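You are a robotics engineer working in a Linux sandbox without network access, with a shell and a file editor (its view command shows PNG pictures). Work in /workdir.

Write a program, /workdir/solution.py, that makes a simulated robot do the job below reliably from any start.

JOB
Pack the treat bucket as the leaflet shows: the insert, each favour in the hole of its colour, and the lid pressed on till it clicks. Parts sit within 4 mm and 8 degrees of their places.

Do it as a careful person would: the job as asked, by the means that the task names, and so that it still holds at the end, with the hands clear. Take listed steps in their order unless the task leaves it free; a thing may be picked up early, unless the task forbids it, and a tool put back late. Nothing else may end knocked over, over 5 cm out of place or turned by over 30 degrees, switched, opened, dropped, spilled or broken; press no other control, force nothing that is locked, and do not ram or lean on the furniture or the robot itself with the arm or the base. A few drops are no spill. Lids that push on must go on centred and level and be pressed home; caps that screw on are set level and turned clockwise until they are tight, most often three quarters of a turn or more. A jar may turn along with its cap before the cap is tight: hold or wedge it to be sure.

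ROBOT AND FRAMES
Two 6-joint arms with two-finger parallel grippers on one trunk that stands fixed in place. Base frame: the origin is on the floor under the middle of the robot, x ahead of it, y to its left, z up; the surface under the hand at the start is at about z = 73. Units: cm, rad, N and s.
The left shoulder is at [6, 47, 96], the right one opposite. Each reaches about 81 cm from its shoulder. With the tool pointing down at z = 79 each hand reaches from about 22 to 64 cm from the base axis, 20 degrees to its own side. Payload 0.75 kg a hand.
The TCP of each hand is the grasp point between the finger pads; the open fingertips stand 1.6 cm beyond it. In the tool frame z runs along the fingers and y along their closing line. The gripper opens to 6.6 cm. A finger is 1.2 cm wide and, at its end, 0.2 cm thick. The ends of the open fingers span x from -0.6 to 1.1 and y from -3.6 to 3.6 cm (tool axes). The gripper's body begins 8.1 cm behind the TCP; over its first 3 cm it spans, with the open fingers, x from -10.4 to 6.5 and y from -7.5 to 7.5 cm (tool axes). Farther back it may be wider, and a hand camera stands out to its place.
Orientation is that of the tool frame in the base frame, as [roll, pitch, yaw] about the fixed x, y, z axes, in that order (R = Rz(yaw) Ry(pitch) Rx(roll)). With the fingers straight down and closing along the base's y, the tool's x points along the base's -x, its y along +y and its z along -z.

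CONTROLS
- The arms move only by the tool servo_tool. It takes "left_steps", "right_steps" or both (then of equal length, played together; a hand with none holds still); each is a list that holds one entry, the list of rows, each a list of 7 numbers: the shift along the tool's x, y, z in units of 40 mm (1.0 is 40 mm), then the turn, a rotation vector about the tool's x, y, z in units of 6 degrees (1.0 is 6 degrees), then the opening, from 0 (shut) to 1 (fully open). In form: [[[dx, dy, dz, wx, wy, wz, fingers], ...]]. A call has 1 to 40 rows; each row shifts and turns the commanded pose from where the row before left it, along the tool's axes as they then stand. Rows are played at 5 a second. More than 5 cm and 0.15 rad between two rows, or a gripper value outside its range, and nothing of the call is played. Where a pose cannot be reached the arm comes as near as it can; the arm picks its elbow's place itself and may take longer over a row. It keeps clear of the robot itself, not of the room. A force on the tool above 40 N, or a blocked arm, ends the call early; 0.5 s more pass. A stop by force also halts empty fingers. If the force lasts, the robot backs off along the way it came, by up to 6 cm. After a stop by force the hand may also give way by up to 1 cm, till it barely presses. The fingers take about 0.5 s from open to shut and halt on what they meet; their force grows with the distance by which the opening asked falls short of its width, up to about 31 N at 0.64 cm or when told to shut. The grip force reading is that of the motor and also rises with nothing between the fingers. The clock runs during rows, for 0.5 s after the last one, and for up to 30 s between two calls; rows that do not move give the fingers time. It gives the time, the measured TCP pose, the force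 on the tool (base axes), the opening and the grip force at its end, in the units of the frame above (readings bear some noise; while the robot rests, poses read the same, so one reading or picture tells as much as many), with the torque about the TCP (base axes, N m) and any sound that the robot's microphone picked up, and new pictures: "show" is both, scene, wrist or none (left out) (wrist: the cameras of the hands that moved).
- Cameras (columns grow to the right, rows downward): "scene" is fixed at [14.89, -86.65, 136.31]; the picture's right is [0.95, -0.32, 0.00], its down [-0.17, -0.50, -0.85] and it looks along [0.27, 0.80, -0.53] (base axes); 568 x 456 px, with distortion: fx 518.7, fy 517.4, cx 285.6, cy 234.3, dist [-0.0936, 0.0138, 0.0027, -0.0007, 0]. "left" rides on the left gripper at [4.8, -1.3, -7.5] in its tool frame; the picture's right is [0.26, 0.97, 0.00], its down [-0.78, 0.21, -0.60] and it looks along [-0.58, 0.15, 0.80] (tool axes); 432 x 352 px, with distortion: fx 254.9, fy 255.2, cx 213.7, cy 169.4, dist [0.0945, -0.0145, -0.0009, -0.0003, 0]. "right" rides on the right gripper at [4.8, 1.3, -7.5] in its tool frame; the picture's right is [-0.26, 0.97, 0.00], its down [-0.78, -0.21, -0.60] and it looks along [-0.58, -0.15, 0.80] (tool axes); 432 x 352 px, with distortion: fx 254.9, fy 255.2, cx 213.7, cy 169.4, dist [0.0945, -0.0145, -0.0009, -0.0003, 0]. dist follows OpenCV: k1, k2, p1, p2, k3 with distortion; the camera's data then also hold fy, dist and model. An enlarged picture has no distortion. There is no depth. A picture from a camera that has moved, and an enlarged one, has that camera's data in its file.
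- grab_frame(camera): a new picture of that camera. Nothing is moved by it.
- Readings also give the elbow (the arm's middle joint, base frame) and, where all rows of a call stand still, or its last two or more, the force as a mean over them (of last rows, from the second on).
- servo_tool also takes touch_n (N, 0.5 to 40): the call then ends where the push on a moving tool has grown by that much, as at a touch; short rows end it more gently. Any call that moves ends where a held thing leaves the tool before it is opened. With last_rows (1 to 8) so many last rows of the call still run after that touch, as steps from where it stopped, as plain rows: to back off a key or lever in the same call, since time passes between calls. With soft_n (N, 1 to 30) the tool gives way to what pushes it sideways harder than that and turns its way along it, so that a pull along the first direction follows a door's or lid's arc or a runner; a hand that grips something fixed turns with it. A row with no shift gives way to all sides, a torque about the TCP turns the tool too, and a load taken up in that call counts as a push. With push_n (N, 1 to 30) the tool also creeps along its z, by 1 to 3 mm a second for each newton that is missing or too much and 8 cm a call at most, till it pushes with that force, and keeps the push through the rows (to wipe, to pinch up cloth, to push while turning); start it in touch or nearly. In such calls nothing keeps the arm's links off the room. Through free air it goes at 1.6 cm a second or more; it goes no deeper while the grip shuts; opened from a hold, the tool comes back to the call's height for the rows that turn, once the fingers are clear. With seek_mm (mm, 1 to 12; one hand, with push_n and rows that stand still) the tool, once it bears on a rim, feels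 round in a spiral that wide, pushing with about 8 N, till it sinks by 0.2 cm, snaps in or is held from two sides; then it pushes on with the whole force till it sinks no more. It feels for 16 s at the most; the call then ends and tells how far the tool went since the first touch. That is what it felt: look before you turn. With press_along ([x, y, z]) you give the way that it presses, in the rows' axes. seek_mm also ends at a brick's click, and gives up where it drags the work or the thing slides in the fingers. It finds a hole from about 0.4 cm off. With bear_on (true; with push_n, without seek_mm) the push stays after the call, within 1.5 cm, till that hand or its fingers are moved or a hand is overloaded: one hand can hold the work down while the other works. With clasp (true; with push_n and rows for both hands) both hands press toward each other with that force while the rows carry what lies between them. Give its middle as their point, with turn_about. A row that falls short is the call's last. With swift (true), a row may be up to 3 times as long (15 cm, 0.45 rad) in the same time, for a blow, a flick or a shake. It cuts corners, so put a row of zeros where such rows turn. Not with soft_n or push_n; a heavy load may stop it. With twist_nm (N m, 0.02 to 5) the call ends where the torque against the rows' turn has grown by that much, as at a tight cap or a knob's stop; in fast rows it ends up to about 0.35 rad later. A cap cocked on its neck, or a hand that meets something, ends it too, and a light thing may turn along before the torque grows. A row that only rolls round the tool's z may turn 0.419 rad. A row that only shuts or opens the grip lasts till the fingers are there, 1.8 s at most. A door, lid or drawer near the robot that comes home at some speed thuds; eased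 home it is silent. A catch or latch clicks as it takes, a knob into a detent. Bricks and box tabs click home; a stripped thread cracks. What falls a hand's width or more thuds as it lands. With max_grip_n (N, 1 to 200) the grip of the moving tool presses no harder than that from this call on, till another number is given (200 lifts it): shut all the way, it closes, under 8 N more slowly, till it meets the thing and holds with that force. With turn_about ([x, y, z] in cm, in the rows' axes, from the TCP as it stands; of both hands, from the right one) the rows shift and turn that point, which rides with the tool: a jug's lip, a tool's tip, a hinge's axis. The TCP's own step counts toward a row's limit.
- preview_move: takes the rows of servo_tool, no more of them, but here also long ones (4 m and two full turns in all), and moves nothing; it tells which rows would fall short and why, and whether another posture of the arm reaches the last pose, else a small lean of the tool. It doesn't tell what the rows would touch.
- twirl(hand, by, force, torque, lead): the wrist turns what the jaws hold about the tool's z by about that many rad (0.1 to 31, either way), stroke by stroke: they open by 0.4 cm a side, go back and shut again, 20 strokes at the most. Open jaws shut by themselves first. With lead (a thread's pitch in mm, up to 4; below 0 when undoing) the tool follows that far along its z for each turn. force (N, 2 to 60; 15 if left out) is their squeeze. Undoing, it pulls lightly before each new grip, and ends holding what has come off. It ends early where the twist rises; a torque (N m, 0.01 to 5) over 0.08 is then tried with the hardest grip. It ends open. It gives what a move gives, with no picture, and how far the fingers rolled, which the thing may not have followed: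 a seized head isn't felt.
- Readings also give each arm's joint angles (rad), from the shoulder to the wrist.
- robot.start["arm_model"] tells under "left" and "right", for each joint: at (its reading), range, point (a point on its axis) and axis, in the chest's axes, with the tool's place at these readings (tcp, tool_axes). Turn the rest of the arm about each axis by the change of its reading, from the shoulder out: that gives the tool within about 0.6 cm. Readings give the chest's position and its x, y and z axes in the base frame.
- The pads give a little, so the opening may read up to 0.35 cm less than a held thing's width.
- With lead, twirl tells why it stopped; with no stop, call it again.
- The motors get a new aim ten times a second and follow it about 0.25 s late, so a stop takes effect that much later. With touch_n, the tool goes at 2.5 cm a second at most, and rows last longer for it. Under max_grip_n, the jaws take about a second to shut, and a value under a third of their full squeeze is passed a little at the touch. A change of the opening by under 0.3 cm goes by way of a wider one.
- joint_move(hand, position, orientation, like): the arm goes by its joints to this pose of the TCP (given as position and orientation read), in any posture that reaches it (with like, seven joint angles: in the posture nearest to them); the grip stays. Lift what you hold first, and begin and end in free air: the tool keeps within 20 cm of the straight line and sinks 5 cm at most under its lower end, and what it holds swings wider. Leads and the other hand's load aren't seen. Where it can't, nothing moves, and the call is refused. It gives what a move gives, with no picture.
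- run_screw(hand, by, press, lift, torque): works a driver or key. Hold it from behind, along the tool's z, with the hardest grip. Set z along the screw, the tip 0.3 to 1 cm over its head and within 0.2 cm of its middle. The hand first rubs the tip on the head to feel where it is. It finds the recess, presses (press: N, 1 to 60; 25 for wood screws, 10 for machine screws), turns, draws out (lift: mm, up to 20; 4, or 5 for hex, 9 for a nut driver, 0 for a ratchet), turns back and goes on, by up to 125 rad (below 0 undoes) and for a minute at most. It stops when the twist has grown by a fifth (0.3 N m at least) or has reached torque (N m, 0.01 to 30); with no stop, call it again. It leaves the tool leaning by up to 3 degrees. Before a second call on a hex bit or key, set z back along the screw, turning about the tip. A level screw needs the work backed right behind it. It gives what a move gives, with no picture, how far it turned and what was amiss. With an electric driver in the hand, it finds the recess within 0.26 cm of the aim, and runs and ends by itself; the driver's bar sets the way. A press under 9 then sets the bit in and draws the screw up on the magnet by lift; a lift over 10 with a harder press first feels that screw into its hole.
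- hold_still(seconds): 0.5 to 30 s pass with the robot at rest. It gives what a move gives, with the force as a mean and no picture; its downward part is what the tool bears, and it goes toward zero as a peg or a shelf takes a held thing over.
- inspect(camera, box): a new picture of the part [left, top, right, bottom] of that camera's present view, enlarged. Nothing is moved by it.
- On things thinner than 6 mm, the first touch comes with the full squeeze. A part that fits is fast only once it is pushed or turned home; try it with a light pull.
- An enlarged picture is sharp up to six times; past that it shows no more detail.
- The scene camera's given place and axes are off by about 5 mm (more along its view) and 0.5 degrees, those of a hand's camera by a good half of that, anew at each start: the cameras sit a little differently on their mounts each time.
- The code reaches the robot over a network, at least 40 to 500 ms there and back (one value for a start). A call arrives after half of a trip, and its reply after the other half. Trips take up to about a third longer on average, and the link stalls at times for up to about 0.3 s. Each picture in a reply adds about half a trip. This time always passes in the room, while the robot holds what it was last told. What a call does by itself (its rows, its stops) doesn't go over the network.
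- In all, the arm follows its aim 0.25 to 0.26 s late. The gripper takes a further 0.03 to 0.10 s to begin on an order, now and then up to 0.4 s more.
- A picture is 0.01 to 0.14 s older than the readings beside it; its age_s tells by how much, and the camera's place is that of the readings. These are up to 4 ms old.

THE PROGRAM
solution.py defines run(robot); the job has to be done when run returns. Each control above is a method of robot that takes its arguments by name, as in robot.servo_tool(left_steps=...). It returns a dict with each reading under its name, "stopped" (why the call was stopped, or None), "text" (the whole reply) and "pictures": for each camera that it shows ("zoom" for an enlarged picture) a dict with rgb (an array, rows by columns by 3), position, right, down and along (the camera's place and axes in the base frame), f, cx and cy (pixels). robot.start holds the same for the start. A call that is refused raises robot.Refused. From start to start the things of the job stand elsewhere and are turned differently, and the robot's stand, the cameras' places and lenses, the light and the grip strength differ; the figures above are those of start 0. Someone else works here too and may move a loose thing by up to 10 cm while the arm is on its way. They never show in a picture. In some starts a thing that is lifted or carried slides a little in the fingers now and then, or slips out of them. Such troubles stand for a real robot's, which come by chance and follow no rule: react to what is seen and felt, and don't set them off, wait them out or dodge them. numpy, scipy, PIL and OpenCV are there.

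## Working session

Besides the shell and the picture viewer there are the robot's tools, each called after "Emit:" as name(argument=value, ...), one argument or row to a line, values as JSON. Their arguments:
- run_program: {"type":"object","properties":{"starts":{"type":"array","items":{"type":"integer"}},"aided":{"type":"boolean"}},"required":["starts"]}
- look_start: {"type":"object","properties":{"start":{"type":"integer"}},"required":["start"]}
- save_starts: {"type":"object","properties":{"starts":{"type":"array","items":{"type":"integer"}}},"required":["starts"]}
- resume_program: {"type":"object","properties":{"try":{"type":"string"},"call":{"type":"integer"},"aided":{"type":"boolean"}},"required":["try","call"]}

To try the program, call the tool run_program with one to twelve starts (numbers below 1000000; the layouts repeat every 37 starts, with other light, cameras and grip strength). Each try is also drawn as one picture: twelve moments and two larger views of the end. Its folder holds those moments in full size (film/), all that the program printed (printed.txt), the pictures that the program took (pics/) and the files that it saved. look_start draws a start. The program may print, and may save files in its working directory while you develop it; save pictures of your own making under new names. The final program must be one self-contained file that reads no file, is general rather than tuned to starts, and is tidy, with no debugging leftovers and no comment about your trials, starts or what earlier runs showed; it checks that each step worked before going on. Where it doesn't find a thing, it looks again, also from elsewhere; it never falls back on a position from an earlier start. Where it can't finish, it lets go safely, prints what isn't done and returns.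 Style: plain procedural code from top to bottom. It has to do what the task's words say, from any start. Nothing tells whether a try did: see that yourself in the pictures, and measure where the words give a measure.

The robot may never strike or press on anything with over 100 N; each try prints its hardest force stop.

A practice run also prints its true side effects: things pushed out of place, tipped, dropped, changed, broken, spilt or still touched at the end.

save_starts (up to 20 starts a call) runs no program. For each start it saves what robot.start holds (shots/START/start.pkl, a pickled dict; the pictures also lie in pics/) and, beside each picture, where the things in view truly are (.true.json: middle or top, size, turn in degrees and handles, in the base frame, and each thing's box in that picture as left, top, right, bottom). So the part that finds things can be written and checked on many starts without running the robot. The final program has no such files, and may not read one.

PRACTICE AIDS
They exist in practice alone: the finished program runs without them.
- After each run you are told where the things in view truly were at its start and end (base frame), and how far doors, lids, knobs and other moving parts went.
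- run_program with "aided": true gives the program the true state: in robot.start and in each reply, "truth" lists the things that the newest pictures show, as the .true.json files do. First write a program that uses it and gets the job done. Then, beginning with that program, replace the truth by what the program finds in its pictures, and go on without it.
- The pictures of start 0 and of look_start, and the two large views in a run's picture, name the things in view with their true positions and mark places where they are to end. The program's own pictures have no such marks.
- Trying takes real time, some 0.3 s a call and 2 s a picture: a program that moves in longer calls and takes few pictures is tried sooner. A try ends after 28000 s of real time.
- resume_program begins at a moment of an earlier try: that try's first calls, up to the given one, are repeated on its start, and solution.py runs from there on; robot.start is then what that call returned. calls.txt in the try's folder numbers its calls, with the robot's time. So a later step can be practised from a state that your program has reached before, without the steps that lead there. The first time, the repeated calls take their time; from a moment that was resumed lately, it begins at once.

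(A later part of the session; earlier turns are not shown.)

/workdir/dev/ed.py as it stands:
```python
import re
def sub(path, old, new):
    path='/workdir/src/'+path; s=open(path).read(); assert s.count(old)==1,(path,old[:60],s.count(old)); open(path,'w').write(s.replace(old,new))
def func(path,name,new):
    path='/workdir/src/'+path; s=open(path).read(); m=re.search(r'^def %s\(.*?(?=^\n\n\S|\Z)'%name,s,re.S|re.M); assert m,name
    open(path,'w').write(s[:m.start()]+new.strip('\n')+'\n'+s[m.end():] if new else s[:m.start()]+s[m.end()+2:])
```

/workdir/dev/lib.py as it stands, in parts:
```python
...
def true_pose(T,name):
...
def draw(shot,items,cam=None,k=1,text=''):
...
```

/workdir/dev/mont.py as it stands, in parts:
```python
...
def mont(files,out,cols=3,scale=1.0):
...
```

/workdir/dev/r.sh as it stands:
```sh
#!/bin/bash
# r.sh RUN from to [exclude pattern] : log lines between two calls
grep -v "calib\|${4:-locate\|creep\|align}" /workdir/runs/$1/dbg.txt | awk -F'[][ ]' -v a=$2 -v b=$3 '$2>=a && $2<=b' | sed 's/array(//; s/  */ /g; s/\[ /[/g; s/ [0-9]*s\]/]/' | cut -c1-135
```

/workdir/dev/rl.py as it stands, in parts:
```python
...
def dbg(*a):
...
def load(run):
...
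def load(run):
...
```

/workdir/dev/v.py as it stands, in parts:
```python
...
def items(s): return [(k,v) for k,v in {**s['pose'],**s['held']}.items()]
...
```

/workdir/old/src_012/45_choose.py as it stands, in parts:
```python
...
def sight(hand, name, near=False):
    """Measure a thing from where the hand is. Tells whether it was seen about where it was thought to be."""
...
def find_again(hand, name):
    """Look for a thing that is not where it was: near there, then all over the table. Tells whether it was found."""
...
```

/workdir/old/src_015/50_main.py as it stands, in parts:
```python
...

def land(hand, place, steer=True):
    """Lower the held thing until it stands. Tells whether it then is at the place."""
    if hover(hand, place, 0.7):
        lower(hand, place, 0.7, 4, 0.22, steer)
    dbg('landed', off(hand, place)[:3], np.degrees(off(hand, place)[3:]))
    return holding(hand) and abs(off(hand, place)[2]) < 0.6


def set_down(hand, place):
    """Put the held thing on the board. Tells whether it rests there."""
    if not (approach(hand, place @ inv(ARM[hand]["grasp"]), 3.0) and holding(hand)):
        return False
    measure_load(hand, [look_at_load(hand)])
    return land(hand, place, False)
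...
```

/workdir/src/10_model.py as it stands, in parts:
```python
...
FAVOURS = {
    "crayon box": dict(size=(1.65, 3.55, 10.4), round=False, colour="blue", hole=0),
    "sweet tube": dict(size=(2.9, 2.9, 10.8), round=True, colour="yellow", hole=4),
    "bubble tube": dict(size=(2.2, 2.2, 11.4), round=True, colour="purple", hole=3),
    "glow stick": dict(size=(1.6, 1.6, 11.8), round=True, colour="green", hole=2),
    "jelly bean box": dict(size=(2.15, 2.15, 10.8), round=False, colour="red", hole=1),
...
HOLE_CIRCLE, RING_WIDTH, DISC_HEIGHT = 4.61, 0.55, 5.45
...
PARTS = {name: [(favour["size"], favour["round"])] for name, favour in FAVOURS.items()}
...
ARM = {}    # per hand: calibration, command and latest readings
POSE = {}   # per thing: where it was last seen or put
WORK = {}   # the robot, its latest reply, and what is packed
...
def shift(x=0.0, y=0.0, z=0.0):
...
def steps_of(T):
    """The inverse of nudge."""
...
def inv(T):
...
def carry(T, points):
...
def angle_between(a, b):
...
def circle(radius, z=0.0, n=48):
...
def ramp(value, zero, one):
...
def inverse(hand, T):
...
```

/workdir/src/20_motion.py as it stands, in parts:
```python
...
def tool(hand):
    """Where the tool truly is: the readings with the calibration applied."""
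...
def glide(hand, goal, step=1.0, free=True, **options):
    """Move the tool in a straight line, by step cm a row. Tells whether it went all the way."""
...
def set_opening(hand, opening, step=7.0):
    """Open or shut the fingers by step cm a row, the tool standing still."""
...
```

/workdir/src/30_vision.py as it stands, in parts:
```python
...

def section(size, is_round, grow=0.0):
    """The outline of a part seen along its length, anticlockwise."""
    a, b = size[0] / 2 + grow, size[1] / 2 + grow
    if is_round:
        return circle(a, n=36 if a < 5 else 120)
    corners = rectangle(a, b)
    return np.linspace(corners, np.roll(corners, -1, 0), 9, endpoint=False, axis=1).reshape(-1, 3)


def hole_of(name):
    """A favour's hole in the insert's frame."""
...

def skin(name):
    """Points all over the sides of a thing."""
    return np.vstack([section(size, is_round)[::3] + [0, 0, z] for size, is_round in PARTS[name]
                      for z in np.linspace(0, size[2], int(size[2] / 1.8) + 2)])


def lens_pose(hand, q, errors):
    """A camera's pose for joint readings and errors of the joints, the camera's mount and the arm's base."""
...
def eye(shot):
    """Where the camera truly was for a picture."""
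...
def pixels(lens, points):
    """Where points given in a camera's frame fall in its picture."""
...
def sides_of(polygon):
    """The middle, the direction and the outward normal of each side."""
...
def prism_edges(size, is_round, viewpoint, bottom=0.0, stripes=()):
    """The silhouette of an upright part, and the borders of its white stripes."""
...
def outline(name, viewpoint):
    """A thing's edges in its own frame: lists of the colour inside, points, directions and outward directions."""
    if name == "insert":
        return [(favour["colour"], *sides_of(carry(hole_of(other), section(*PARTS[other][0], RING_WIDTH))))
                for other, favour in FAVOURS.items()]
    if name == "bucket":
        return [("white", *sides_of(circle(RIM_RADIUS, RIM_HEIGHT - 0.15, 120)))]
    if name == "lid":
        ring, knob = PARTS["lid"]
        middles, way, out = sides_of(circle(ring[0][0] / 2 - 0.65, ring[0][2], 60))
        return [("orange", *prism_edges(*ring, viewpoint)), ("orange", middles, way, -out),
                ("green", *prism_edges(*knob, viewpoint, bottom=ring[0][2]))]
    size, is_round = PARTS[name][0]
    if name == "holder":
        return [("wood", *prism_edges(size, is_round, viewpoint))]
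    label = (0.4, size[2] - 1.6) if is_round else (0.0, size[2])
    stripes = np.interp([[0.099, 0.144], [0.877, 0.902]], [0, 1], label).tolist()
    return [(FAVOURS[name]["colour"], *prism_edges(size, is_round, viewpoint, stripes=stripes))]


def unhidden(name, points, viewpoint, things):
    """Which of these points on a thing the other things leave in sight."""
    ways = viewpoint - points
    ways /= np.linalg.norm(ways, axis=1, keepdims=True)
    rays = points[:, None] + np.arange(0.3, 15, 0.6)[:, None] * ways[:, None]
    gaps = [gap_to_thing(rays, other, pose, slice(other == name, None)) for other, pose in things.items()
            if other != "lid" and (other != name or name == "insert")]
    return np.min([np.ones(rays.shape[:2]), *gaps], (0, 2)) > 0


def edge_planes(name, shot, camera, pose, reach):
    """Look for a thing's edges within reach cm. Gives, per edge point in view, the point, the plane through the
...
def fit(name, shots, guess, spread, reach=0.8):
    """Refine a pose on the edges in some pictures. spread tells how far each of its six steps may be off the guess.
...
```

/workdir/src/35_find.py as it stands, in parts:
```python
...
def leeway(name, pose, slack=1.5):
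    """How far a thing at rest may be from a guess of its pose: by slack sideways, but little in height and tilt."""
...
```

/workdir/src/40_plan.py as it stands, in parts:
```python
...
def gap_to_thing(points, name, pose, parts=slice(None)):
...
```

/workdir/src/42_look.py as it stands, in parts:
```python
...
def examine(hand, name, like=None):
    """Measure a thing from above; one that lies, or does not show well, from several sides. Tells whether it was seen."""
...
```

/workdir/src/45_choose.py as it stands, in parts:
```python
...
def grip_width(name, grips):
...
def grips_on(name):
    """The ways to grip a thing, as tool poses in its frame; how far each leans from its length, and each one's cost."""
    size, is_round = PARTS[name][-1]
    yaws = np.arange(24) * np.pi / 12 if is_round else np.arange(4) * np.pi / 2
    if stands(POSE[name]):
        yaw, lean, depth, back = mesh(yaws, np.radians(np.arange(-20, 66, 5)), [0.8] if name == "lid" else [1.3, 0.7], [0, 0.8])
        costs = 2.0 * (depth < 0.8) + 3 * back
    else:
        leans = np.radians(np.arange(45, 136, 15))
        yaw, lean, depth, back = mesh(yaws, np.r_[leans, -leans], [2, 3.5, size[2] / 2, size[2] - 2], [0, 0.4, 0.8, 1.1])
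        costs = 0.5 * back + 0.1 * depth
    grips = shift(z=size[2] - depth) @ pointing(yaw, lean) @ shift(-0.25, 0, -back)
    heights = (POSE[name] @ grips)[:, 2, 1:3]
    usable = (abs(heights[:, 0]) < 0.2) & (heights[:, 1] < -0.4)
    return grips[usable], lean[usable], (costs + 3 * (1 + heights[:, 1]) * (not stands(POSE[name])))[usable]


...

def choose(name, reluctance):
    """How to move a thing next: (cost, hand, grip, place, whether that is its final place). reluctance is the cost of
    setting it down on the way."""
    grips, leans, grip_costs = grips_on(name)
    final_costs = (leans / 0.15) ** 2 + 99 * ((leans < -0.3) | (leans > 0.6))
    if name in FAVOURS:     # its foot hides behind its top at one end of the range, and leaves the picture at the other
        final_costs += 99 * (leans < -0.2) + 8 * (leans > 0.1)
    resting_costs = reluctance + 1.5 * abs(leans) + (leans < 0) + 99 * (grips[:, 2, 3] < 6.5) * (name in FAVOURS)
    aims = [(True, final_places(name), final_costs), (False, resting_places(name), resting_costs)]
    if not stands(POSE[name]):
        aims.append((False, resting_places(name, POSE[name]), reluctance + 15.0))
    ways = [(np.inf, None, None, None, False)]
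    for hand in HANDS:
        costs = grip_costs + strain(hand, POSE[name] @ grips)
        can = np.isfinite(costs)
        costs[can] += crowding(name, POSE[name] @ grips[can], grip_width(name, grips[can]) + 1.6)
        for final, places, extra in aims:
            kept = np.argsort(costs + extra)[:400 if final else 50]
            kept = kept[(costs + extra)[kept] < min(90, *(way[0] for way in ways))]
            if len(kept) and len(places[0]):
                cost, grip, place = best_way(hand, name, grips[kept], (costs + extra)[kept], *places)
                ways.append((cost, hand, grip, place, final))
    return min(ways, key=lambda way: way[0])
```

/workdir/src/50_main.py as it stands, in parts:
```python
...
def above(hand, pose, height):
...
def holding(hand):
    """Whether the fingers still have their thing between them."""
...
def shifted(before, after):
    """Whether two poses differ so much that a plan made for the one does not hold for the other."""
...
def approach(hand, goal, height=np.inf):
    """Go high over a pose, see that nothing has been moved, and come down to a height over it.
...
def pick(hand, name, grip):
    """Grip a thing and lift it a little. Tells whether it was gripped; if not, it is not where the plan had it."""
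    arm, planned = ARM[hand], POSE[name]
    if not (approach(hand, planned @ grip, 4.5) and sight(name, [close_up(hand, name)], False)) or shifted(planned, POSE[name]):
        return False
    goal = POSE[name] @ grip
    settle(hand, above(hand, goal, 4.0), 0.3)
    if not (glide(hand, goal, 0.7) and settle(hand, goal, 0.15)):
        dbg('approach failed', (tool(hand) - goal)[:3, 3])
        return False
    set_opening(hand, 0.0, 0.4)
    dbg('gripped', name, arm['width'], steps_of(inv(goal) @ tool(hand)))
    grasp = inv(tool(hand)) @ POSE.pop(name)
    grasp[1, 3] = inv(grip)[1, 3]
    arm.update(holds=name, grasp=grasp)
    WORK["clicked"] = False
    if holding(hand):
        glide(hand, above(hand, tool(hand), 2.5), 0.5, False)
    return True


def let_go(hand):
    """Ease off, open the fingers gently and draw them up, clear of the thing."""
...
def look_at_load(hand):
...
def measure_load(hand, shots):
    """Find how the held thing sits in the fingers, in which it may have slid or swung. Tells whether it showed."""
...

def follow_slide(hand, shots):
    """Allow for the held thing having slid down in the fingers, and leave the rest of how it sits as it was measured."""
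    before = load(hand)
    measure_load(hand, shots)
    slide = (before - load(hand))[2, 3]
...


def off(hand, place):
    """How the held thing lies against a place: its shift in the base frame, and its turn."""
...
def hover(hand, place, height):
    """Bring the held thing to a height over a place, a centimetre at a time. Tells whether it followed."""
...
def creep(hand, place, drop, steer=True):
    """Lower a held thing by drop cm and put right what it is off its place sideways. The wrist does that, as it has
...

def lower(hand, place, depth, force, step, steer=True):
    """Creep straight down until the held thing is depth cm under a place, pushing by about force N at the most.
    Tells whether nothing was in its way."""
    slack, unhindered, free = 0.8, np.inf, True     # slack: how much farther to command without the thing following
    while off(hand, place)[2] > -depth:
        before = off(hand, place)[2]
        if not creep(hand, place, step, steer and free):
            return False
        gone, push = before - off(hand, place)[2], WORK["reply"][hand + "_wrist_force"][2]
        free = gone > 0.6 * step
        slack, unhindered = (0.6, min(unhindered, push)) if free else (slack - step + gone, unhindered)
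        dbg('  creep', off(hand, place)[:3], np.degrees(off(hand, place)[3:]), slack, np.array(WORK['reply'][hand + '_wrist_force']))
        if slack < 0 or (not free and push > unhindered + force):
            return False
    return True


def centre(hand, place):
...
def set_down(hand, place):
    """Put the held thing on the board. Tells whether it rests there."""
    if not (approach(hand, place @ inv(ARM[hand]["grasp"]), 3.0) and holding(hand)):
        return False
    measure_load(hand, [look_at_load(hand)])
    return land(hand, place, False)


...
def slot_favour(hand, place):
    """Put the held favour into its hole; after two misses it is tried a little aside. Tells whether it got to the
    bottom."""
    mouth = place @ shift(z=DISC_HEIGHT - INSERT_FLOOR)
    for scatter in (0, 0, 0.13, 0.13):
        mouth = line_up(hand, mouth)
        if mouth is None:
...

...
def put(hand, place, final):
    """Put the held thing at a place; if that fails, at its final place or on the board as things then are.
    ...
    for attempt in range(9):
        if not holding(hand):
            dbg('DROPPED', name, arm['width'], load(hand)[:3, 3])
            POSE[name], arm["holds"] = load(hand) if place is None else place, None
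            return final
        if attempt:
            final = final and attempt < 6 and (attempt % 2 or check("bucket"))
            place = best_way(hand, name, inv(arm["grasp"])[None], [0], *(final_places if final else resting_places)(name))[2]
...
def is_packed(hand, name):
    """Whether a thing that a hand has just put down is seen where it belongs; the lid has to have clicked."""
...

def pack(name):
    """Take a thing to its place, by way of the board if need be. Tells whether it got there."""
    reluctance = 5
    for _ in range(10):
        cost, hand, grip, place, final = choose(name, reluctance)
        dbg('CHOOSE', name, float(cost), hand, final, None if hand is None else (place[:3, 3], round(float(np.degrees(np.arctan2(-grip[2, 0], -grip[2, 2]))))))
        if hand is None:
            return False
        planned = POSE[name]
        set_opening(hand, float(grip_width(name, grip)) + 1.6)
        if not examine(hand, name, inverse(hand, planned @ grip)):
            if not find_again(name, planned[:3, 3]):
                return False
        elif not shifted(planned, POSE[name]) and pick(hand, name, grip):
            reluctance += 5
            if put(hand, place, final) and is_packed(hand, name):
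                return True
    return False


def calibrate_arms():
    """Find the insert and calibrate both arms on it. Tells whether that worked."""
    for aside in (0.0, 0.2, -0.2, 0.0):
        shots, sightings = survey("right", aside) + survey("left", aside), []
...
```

View /workdir/out/a.png

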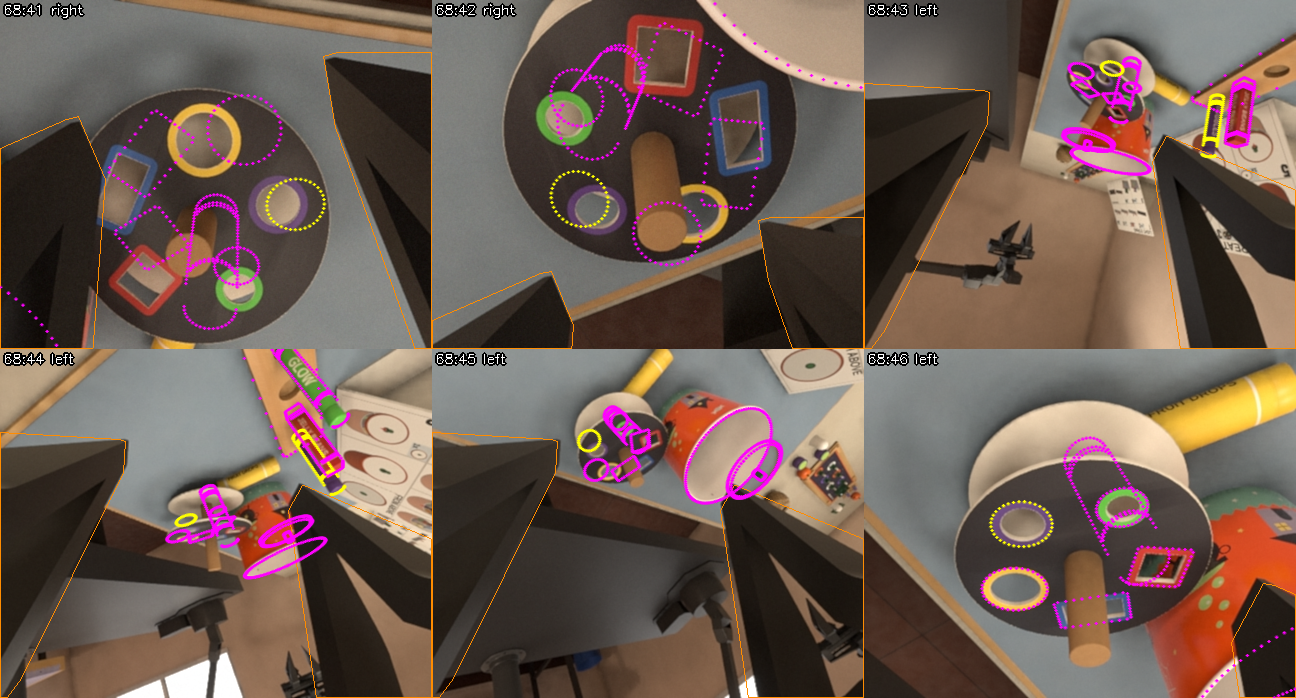

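```bash
cd /workdir && export OMP_NUM_THREADS=1; dev/r.sh 018_start33 200 345 | grep "load cr\|BLOCK\|landed\|at its\|CHOOSE" | cut -c1-110; dev/r.sh 018_start73 195 345 | grep "load cr\|BLOCK\|landed\|at its\|CHOOSE"| cut -c1-110; python - <<'E'
import sys; sys.path.insert(0,'/workdir/dev')
from rl import *
ims=[]
for run in ('018_start33','018_start73'):
  L=load(run); S=L['shots']
  for i in (67,76,94):
    s=S[i]; ims.append(draw(s,[('insert',s['pose']['insert']),*s['held'].items()],cam=s['eye'],text='%d:%d'%(L['n'],i)))
    T=s['truth']; c,n=T['crayon box'],T['card insert']; P=true_pose(T,'insert')@hole_of('crayon box')
    print(L['n'],i,'true box-hole',np.array(c['centre'][:2])-P[:2,3],'tilt',c['tilt'],'yaw',c['yaw']-n['yaw'],'believed',(s['held']['crayon box']@shift(z=5.2)-s['pose']['insert']@hole_of('crayon box'))[:2,3])
mont(ims,'/workdir/out/a.png',3)
E
```

```text
[210] load crayon box [61, 62] [0.03 0.04 -0.68] [0.09 0.51 0.16] 0.91
[212] load crayon box [64] [0.02 -0.02 0.04] [-0.15 -0.13 0.01] 0.88
[226] BLOCKED 0 [-0.1 0.11 -0.06] 67
[234] load crayon box [70, 71] [0. 0.01 -0.01] [0.01 0.01 -0.01] 0.94
[236] load crayon box [73] [0.08 0.04 0.17] [-0.37 -0.94 -0.22] 0.82
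[251] BLOCKED 0 [-0.07 0.07 -0.08] 76
[259] load crayon box [79, 80] [-0. 0. 0.] [0.01 0.02 -0.01] 0.95
[261] load crayon box [82] [0.07 0.04 0.2 ] [-0.21 -0.96 -0.07] 0.84
[279] BLOCKED 0.13 [-0.03 -0.18 -0.03] 85
[287] load crayon box [88, 89] [-0. 0. -0.] [0.02 0.02 0. ] 0.94
[289] load crayon box [91] [0.09 0.04 0.16] [-0.41 -0.93 -0.2 ] 0.83
[303] BLOCKED 0.13 [0.05 -0.09 -0.01] 94
[311] load crayon box [97, 98] [-0.04 -0.05 0. ] [0.03 0.43 -0.01] 0.93
[313] load crayon box [100] [0.06 0.05 0.15] [-0.1 -0.92 -0.35] 0.83
[340] landed [0.1 -0.01 -0.03] [-0.24 -0. 0.19]
[344] at its place crayon box [-0.09 -0.01 0.02] [0.62 -0.34 0.45]
[344] CHOOSE sweet tube 5.51 left False ([30.83, -1.51, 73.9 ]), 0)
[204] load crayon box [61, 62] [0.01 0.07 -0.05] [0.65 0.02 -0.15] 0.96
[206] load crayon box [64] [-0.02 -0.04 0.05] [-0.26 -0.05 -0.04] 0.89
[218] BLOCKED 0 [-0.08 -0.07 -0.1 ] 67
[226] load crayon box [70, 71] [-0.06 -0.03 -0. ] [-0.21 0.44 -0.02] 0.94
[228] load crayon box [73] [-0.02 -0.03 0.07] [-0.18 -0.09 -0.04] 0.90
[239] BLOCKED 0 [-0.07 -0.07 -0.13] 76
[247] load crayon box [79, 80] [-0.01 -0.01 -0. ] [-0.07 0.07 0.02] 0.94
[249] load crayon box [82] [-0.01 -0.03 0.05] [-0.13 -0.08 -0.09] 0.87
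[268] BLOCKED 0.13 [0.22 0.06 -0.1 ] 85
[276] load crayon box [88, 89] [0. -0.01 0. ] [-0.08 -0.01 0.05] 0.95
[278] load crayon box [91] [-0.01 -0.04 0.05] [-0.27 -0.09 -0.08] 0.92
[303] BLOCKED 0.13 [-0.14 0.04 -0.13] 94
[311] load crayon box [97, 98] [-0.01 -0.01 -0. ] [-0.1 0.09 0.06] 0.93
[313] load crayon box [100] [-0.01 -0.03 0.04] [-0.14 -0.08 -0.15] 0.90
[333] landed [-0.04 0.01 -0.19] [0.2 -0.09 -0.5 ]
[337] at its place crayon box [-0.09 -0.03 -0.09] [0.17 -0.86 -0.32]
[337] CHOOSE sweet tube 11.42 right False ([33.21, -1.46, 73.9 ]), 35)
33 67 true box-hole [-0.09  0.09] tilt 0 yaw -180.0 believed [-0.1   0.12]
33 76 true box-hole [-0.09 -0.01] tilt 0 yaw -180.0 believed [-0.05  0.06]
33 94 true box-hole [ 0.01 -0.01] tilt 1 yaw -180.0 believed [ 0.06 -0.06]
73 67 true box-hole [-0.09 -0.1 ] tilt 1 yaw -1.0 believed [-0.04 -0.1 ]
73 76 true box-hole [-0.09  0.  ] tilt 1 yaw 0.0 believed [-0.   -0.08]
73 94 true box-hole [-0.09  0.1 ] tilt 1 yaw 0.0 believed [-0.03  0.03]
```

View /workdir/out/a.png

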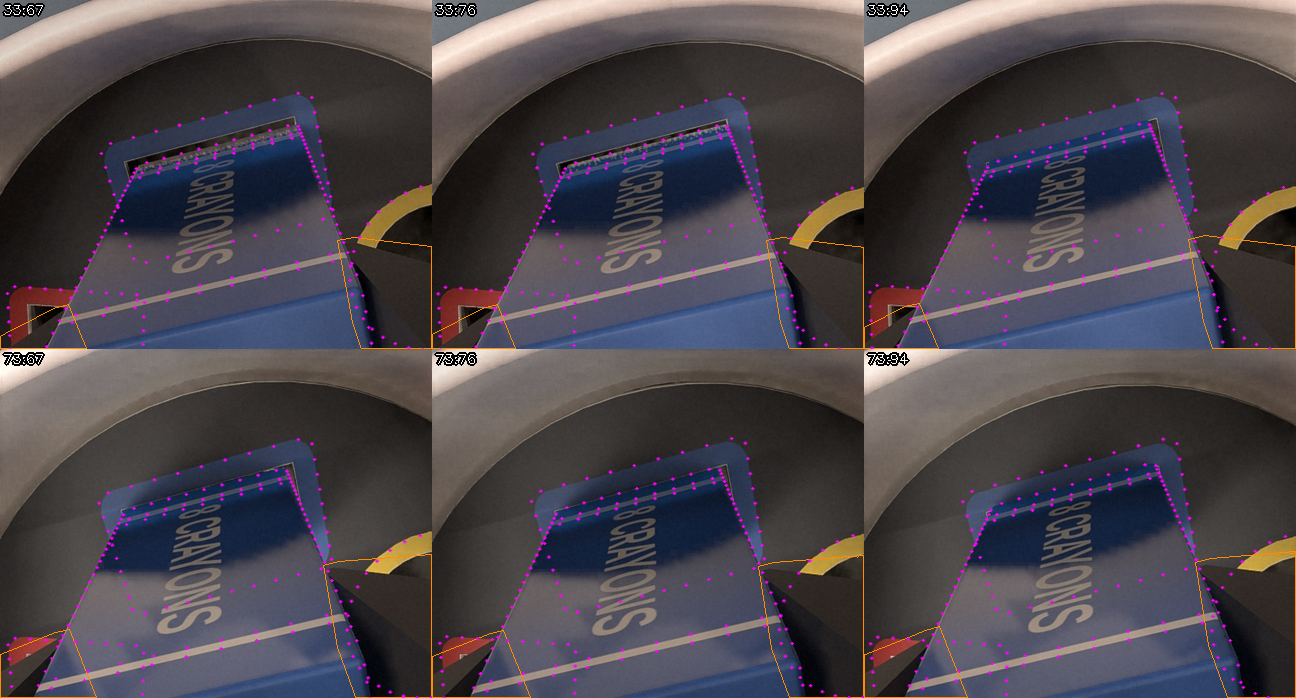

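```bash
cd /workdir/dev && python - <<'E'
from ed import *
func('30_vision.py','skin','''
def skin(name):
    """Points all over the sides of a thing, and over its underside if that is wide."""
    sides = [section(size, is_round)[::3] + [0, 0, z] for size, is_round in PARTS[name]
             for z in np.linspace(0, size[2], int(size[2] / 1.8) + 2)]
    return np.vstack(sides + [circle(radius, n=24) for radius in np.arange(2, PARTS[name][0][0][0] / 2 - 1, 1.5)])
''')
sub('30_vision.py','''        return [(favour["colour"], *sides_of(carry(hole_of(other), section(*PARTS[other][0], RING_WIDTH))))
                for other, favour in FAVOURS.items()]
''','''        rings = [(favour["colour"], *sides_of(carry(hole_of(other), section(*PARTS[other][0], RING_WIDTH))))
                 for other, favour in FAVOURS.items()]
        return rings + [("wood", *prism_edges(*PARTS[name][1], viewpoint, bottom=DISC_HEIGHT))] * POST[0]
''')
sub('30_vision.py','def section(','POST = [1]\ndef section(')
E
cat > t31.py <<'E'
# the insert's fit with and without its post
from rl import *
import re
D=[];ims=[]
for d in sorted(glob.glob('/workdir/runs/'+sys.argv[1])):
    L=load(d); S=L['shots']
    for line in open(d+'/dbg.txt'):
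        m=re.match(r'\[(\d+) \d+s\] (sight \w+|aim) insert \[([\d, ]+)\]',line)
        if not m: continue
        shots=[S[int(i)] for i in m[3].split(',')]; POSE.clear(); POSE.update(shots[-1]['pose']); k=POSE['insert']; r=[]
        for p in (0,1):
            lib.POST[0]=p; r.append(fit('insert',shots,k,leeway('insert',k,1.0),0.8))
        dd=steps_of(inv(r[0][0]@shift(z=5.45))@r[1][0]@shift(z=5.45))
        if r[0][1]>0.55: D.append([m[2]=='aim',*dd[:3],*np.degrees(dd[3:]),r[0][1],r[1][1]])
        elif len(ims)<3 or L['n']!=65:
            print(L['n'],m[2],m[3],'%.2f %.2f'%(r[0][1],r[1][1]),(r[1][0]-k)[:3,3],np.degrees(steps_of(inv(k)@r[1][0])[3:])); ims.append(draw(shots[0],[('insert',r[1][0])],text='%d:%s'%(L['n'],m[3])))
D=np.array(D)
for a in (0,1): x=D[D[:,0]==a][:,1:]; print(len(x),'mean',x.mean(0),'sd',x.std(0),'min',x.min(0),'max',x.max(0),sep='\n')
mont(ims[:6],'/workdir/out/a.png',3)
E
OMP_NUM_THREADS=1 python t31.py '018_*'
```

```text
65 sight right 36 0.07 0.85 [-0.01  0.13  0.02] [-0.09  0.27  0.34]
65 sight right 40 0.07 0.82 [ 0.01  0.02 -0.07] [-0.03  0.17  0.39]
65 sight right 44 0.03 0.80 [0.04 0.09 0.02] [0.01 0.14 0.63]
68 sight right 40 0.13 0.19 [-0.27 -0.87  0.39] [-0.59  1.15 -3.47]
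68 sight right 41 0.16 0.21 [ 0.15 -0.74 -0.09] [-0.62  1.29  0.54]
68 sight right 42 0.17 0.11 [ 0.14 -0.54 -0.05] [-0.09 -0.22  5.1 ]
73 aim 82 0.51 0.46 [ 0.08 -0.05 -0.16] [-0.05 -0.07 -0.22]
73 aim 91 0.54 0.46 [-0.05 -0.01 -0.14] [ 0.03 -0.11 -0.16]
74
mean
[ 0.    0.01 -0.    0.03  0.19 -0.    0.96  0.95]
sd
[0.01 0.01 0.03 0.17 0.16 0.09 0.03 0.03]
min
[-0.04 -0.01 -0.08 -0.35 -0.26 -0.25  0.85  0.87]
max
[0.06 0.06 0.05 0.66 0.57 0.52 1.   1.  ]
201
mean
[-0.   -0.   -0.   -0.04  0.06 -0.01  0.86  0.86]
sd
[0.01 0.01 0.03 0.27 0.25 0.08 0.12 0.12]
min
[-0.03 -0.02 -0.11 -1.39 -1.2  -0.42  0.57  0.52]
max
[0.03 0.05 0.15 1.   0.82 0.6  1.   1.  ]
```

View /workdir/out/a.png

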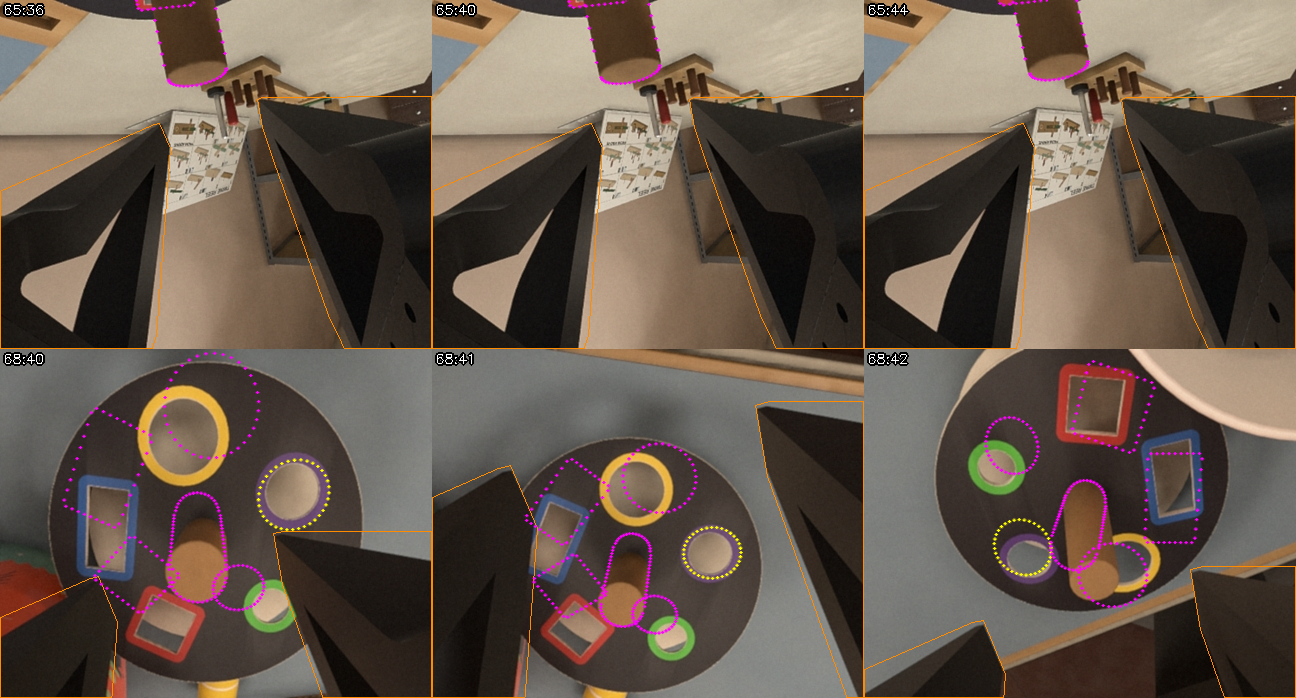

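```bash
cd /workdir/dev && python - <<'E'
from ed import *
sub('30_vision.py',' * POST[0]','')
sub('30_vision.py','POST = [1]\n','')
E
cat > t32.py <<'E'
# the lowest supports of aim, with the edge points that were not found in red
from rl import *
import re
R=[]
for d in sorted(glob.glob('/workdir/runs/'+sys.argv[1])):
    L=load(d); S=L['shots']; best=None
    for line in open(d+'/dbg.txt'):
        m=re.match(r'\[(\d+) \d+s\] aim insert \[([\d, ]+)\].*\] (\S+) \[',line)
        if not m or float(m[3])>0.75: continue
        shots=[S[int(i)] for i in m[2].split(',')]; POSE.clear(); POSE.update(shots[-1]['pose']); k=POSE['insert']
        p,sup,_=fit('insert',shots,k,leeway('insert',k,1.0),0.8)
        if best is None or sup<best[0]:
            s=shots[0]; im=s['rgb'][...,::-1].copy(); P,pl,f=edge_planes('insert',s,eye(s),p,0.15); miss=abs(np.sum(pl[:,:3]*carry(p,P),1)+pl[:,3])
            for u,ok in zip(pixels(s,carry(inv(eye(s))@p,P)),f&(miss<0.08)): cv2.circle(im,tuple(u.astype(int)),1,(0,255,0) if ok else (0,0,255),-1)
            cv2.putText(im,'%d:%s %.2f'%(L['n'],m[2],sup),(3,14),0,0.45,(255,255,255),1); best=(sup,im)
    if best: R.append(best)
R.sort(key=lambda r:r[0]); print([round(r[0],2) for r in R]); mont([r[1] for r in R[:6]],'/workdir/out/a.png',3)
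E
OMP_NUM_THREADS=1 python t32.py '01[78]_*'
```

```text
[np.float64(0.46), np.float64(0.56), np.float64(0.56), np.float64(0.57), np.float64(0.57), np.float64(0.58), np.float64(0.59), np.float64(0.61), np.float64(0.61), np.float64(0.61), np.float64(0.64), np.float64(0.64), np.float64(0.65), np.float64(0.74)]
```

View /workdir/out/a.png

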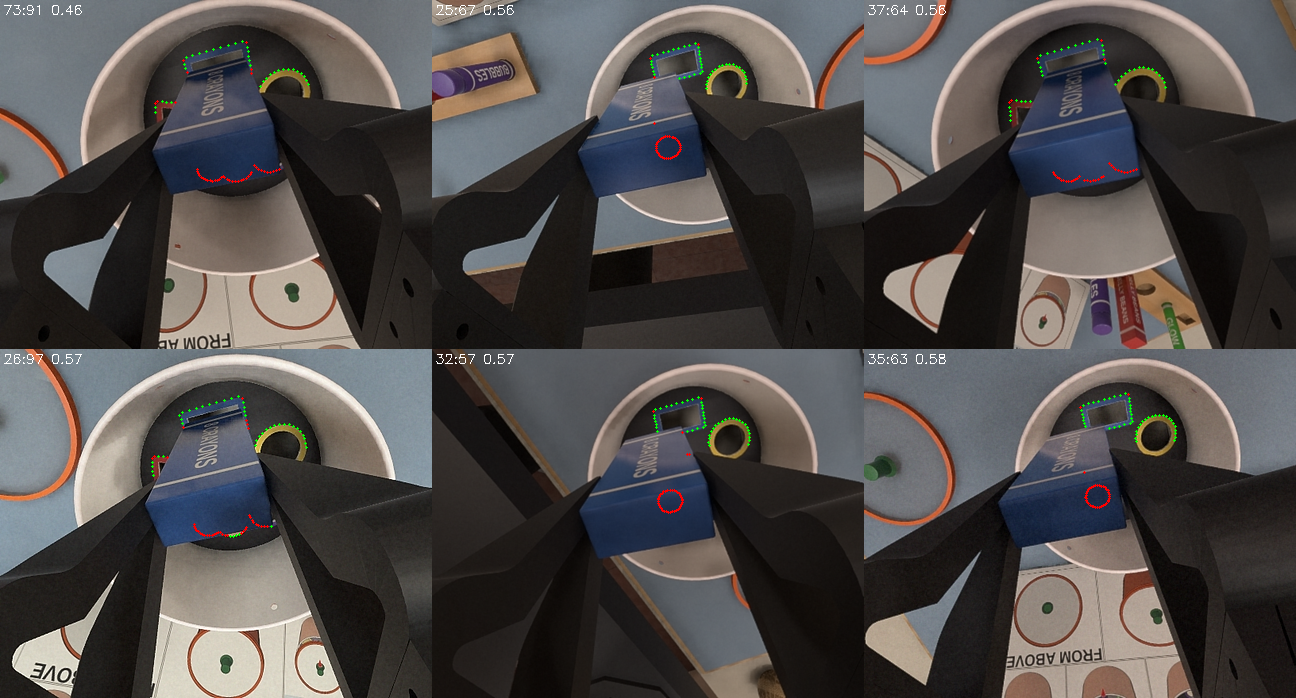

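```bash
cd /workdir/dev && python - <<'E'
from ed import *
func('30_vision.py','unhidden','''
def unhidden(name, points, viewpoint, things):
    """Which of these points on a thing the other things leave in sight. The bucket's thin wall counts as thicker."""
    ways = viewpoint - points
    ways /= np.linalg.norm(ways, axis=1, keepdims=True)
    rays = points[:, None] + np.arange(0.3, 27, 0.7)[:, None] * ways[:, None]
    gaps = [gap_to_thing(rays, other, pose, slice(other == name, None)) - 0.15 * (other == "bucket")
            for other, pose in things.items() if other != "lid" and (other != name or name == "insert")]
    return np.min([np.ones(rays.shape[:2]), *gaps], (0, 2)) > 0
''')
func('50_main.py','follow_slide','''
def follow_slip(hand, shots):
    """Allow for the held thing having slid down or plainly swung in the fingers; a single view tells no more."""
    before = load(hand)
    measure_load(hand, shots)
    if angle_between(before[:3, 2], load(hand)[:3, 2]) < 0.1:
        slide = (before - load(hand))[2, 3]
        ARM[hand]["grasp"] = inv(tool(hand)) @ shift(z=-slide * (slide > 0.3)) @ before
''')
s=open('/workdir/src/50_main.py').read().replace('follow_slide(','follow_slip('); open('/workdir/src/50_main.py','w').write(s)
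func('50_main.py','lower','''
def lower(hand, place, depth, force, step, steer=True):
    """Creep straight down until the held thing is depth cm under a place, pushing by about force N at the most; a touch
    well above the place has to be firmer. Tells whether nothing was in its way."""
    slack, unhindered, free = 1.0, np.inf, True     # slack: how much farther to command without the thing following
    while off(hand, place)[2] > -depth:
        before = off(hand, place)[2]
        if not creep(hand, place, step, steer and free):
            return False
        gone, push = before - off(hand, place)[2], WORK["reply"][hand + "_wrist_force"][2]
        free = gone > 0.6 * step
        slack, unhindered = (0.85, min(unhindered, push)) if free else (slack - step + gone, unhindered)
        dbg('  creep', off(hand, place)[:3], np.degrees(off(hand, place)[3:]), slack, np.array(WORK['reply'][hand + '_wrist_force']))
        if slack < 0 or (not free and push > unhindered + force + 3 * (before > 0.6)):
            return False
    return True
''')
func('50_main.py','land','''
def land(hand, place, steer=True):
    """Lower the held thing until it stands, which tells how far it has slid in the fingers. Tells whether that was at
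    about the height of a place."""
    if hover(hand, place, 1.5):
        lower(hand, place, 2.5, 4, 0.25, steer)
    height = off(hand, place)[2]
    dbg('landed', off(hand, place)[:3], np.degrees(off(hand, place)[3:]))
    if not (holding(hand) and -2.5 < height < 2.0):
        return False
    ARM[hand]["grasp"] = inv(tool(hand)) @ shift(z=-height) @ load(hand)
    return True
''')
sub('50_main.py','''    if not (approach(hand, place @ inv(ARM[hand]["grasp"]), 3.0) and holding(hand)):
        return False
    measure_load(hand, [look_at_load(hand)])
''','''    if not (approach(hand, place @ inv(ARM[hand]["grasp"]), 3.5) and holding(hand)):
        return False
    follow_slip(hand, [look_at_load(hand)])
''')
sub('50_main.py','after two misses it is tried','after three misses it is tried')
sub('50_main.py','(0, 0, 0.13, 0.13)','(0, 0, 0, 0.12)')
sub('50_main.py','''    if holding(hand):
        glide(hand, above(hand, tool(hand), 2.5), 0.5, False)
    return True
''','''    if not holding(hand):
        let_go(hand)
        return False
    glide(hand, above(hand, tool(hand), 2.5), 0.5, False)
    return True
''')
sub('50_main.py','''Tells whether it was gripped; if not, it is not where the plan had it."""''','''Tells whether it was gripped."""''')
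sub('45_choose.py','[0.8] if name == "lid"','[0.7] if name == "lid"')
sub('45_choose.py','2.0 * (depth < 0.8) + 3 * back','2.0 * (depth < depth.max()) + 3 * back')
sub('45_choose.py','''def choose(name, reluctance):
    """How to move a thing next: (cost, hand, grip, place, whether that is its final place). reluctance is the cost of
    setting it down on the way."""
    grips, leans, grip_costs = grips_on(name)
''','''def choose(name, reluctance, failed):
    """How to move a thing next: (cost, hand, grip, place, whether that is its final place). reluctance is the cost of
    setting it down on the way; grips like the failed ones cost more."""
    grips, leans, grip_costs = grips_on(name)
    for grip in failed:
        grip_costs = grip_costs + 2.5 * ramp(np.linalg.norm(steps_of(inv(grip) @ grips)[:, 3:], axis=1), 0.6, 0)
''')
func('50_main.py','pack','''
def pack(name):
    """Take a thing to its place, by way of the board if need be. Tells whether it got there."""
    reluctance, failed = 5, []
    for _ in range(10):
        cost, hand, grip, place, final = choose(name, reluctance, failed)
        dbg('CHOOSE', name, float(cost), hand, final, None if hand is None else (place[:3, 3], round(float(np.degrees(np.arctan2(-grip[2, 0], -grip[2, 2]))))))
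        if hand is None:
            return False
        planned = POSE[name]
        set_opening(hand, float(grip_width(name, grip)) + 1.6)
        if not (examine(hand, name, inverse(hand, planned @ grip)) or find_again(name, planned[:3, 3])):
            return False
        if shifted(planned, POSE[name]):
            continue
        if not pick(hand, name, grip):
            failed.append(grip)
        elif put(hand, place, final) and is_packed(hand, name):
            return True
        else:
            reluctance += 5
    return False
''')
E
cat t12.py; OMP_NUM_THREADS=1 python t32.py '01[78]_*'; OMP_NUM_THREADS=1 python t15.py 018_start30 464 473 left | sed 's/  */ /g' | cut -c1-170;  ./r.sh 018_start30 455 474
```

```text
from fake import *
def tp(r,n):
    T=r.truth
    if 'favour holder' not in T:
        b=T['bucket kit board']; c=(shift(*b['centre'])@turn('z',np.radians(b['yaw']+90))@shift(2.5,27.15))[:3,3]; T['favour holder']=dict(b,centre=c,foot_top_z=[73.9,75.1])
    return true_pose(T,n)
def lean(g): return np.degrees(np.arctan2(-g[2,0],-g[2,2]))
def go(h,T,o):
    if not travel(h,T): o.append('!ROUTE'); r.T[h]=T; ARM[h]['command']=inv(shift(*ARM[h]['shoulder']))@T; note(r.reply())
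if __name__=='__main__':
 for n in map(int,sys.argv[1:]):
  r=Fake(n); 
  for f in glob.glob(f'shots/{n}/pics/*.true.json'):
    for t in json.load(open(f))['things']: r.truth.setdefault(t['name'],t)
  set_up(r); t=time.time(); o=[]
  for k in ['holder','bucket','lid','insert',*FAVOURS]: POSE[k]=tp(r,k)
  for name in ['insert',*FAVOURS,'lid']:
    o.append('|'+name[:3])
    for hop in range(4):
        cost,h,grip,place,final=choose(name,5+5*hop)
        if h is None: o.append('!NONE'); POSE.pop(name); break
        o.append('%s%.0f:%.0f'%(h[0].upper() if final else h[0],lean(grip),cost))
        park(other_hand(h)); w=float(grip_width(name,grip)); ARM[h]['opening']=w+1.6; r.w[h]=ARM[h]['width']=w+1.6
        go(h,forward(h,rise(h,POSE[name]@grip,np.array([4.5]))[0]),o); glide(h,POSE[name]@grip)
        ARM[h].update(holds=name,grasp=inv(grip),opening=w); r.w[h]=ARM[h]['width']=w; POSE.pop(name)
        go(h,forward(h,rise(h,place@grip,np.array([(6.5 if name in FAVOURS else 16 if name=='insert' else 2) if final else 2]))[0]),o); glide(h,place@grip)
        ARM[h].update(holds=None,opening=w+0.8); r.w[h]=ARM[h]['width']=w+.8; POSE[name]=place
        if final: break
  print(n,' '.join(o),r.rows,'%.0fs'%(time.time()-t),flush=True)
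[np.float64(0.61), np.float64(0.61), np.float64(0.64), np.float64(0.7), np.float64(0.75), np.float64(0.78), np.float64(0.79), np.float64(0.81), np.float64(0.82), np.float64(0.84), np.float64(0.89), np.float64(0.89), np.float64(0.96), np.float64(1.0)]
464 inspect
465 servo_tool {'left_steps': 1} [49.46 -1.07 87.62] [ 0.73 0.92 0.84 0.47 0.98 -1.03] str 57.6 ease 2.3 [-10. 8.9 1.3] 3.76 None
466 servo_tool {'left_steps': 6} [49.39 -1.12 83.48] [ 0.73 0.97 0.88 0.5 0.9 -1.08] str 57.1 ease 1.9 [-3.2 4.1 2.5] 3.76 None
467 servo_tool {'left_steps': 1} [49.53 -1.25 83.47] [ 0.73 0.99 0.84 0.49 0.93 -1.08] str 57.5 ease 1.7 [ 1.5 -1.8 1.4] 3.76 None
468 servo_tool {'left_steps': 1} [49.4 -1.13 82.99] [ 0.73 0.99 0.86 0.5 0.91 -1.08] str 57.3 ease 1.7 [ 12.5 -10.4 -2.6] 3.76 None
469 servo_tool {'left_steps': 1} [49.5 -1.15 83.46] [ 0.73 0.97 0.87 0.5 0.9 -1.08] str 57.2 ease 1.8 [ 14.2 -11.9 -4.3] 3.76 None
470 servo_tool {'left_steps': 1} [49.51 -1.23 83.96] [ 0.73 0.96 0.88 0.51 0.9 -1.1 ] str 57.2 ease 1.9 [ 2.8 -3. -4.8] 3.76 None
471 servo_tool {'left_steps': 1} [49.7 -1.22 84.4 ] [ 0.72 0.96 0.86 0.5 0.91 -1.08] str 57.3 ease 1.9 [-10.9 9.4 1.8] 3.76 None
472 servo_tool {'left_steps': 1} [49.73 -1.21 84.38] [ 0.72 0.97 0.86 0.5 0.92 -1.08] str 57.3 ease 1.9 [-8.3 7. 2.2] 3.76 None
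[456] sight right glow stick [113] [-0.07 -0.08 0.09] [-0.03 -0.4 0. ] [0.94]
[456] at its place glow stick [0.11 -0.1 0.1 ] [-0.08 -0.65 -0.12]
[456] CHOOSE jelly bean box 7.25 left False ([35.71, -6.44, 73.9 ]), 35)
[460] sight left jelly bean box [114] [-0.16 -0.04 0.15] [-0.01 -0.98 0.12] [0.94]
[465] sight left jelly bean box [117] [0.08 -0.11 0.04] [-0.02 0.02 -0.13] [1.01]
[472] approach failed [0.15 -0.05 0.71]
[472] CHOOSE jelly bean box 7.24 left False ([37.21, -6.42, 73.9 ]), 35)
```

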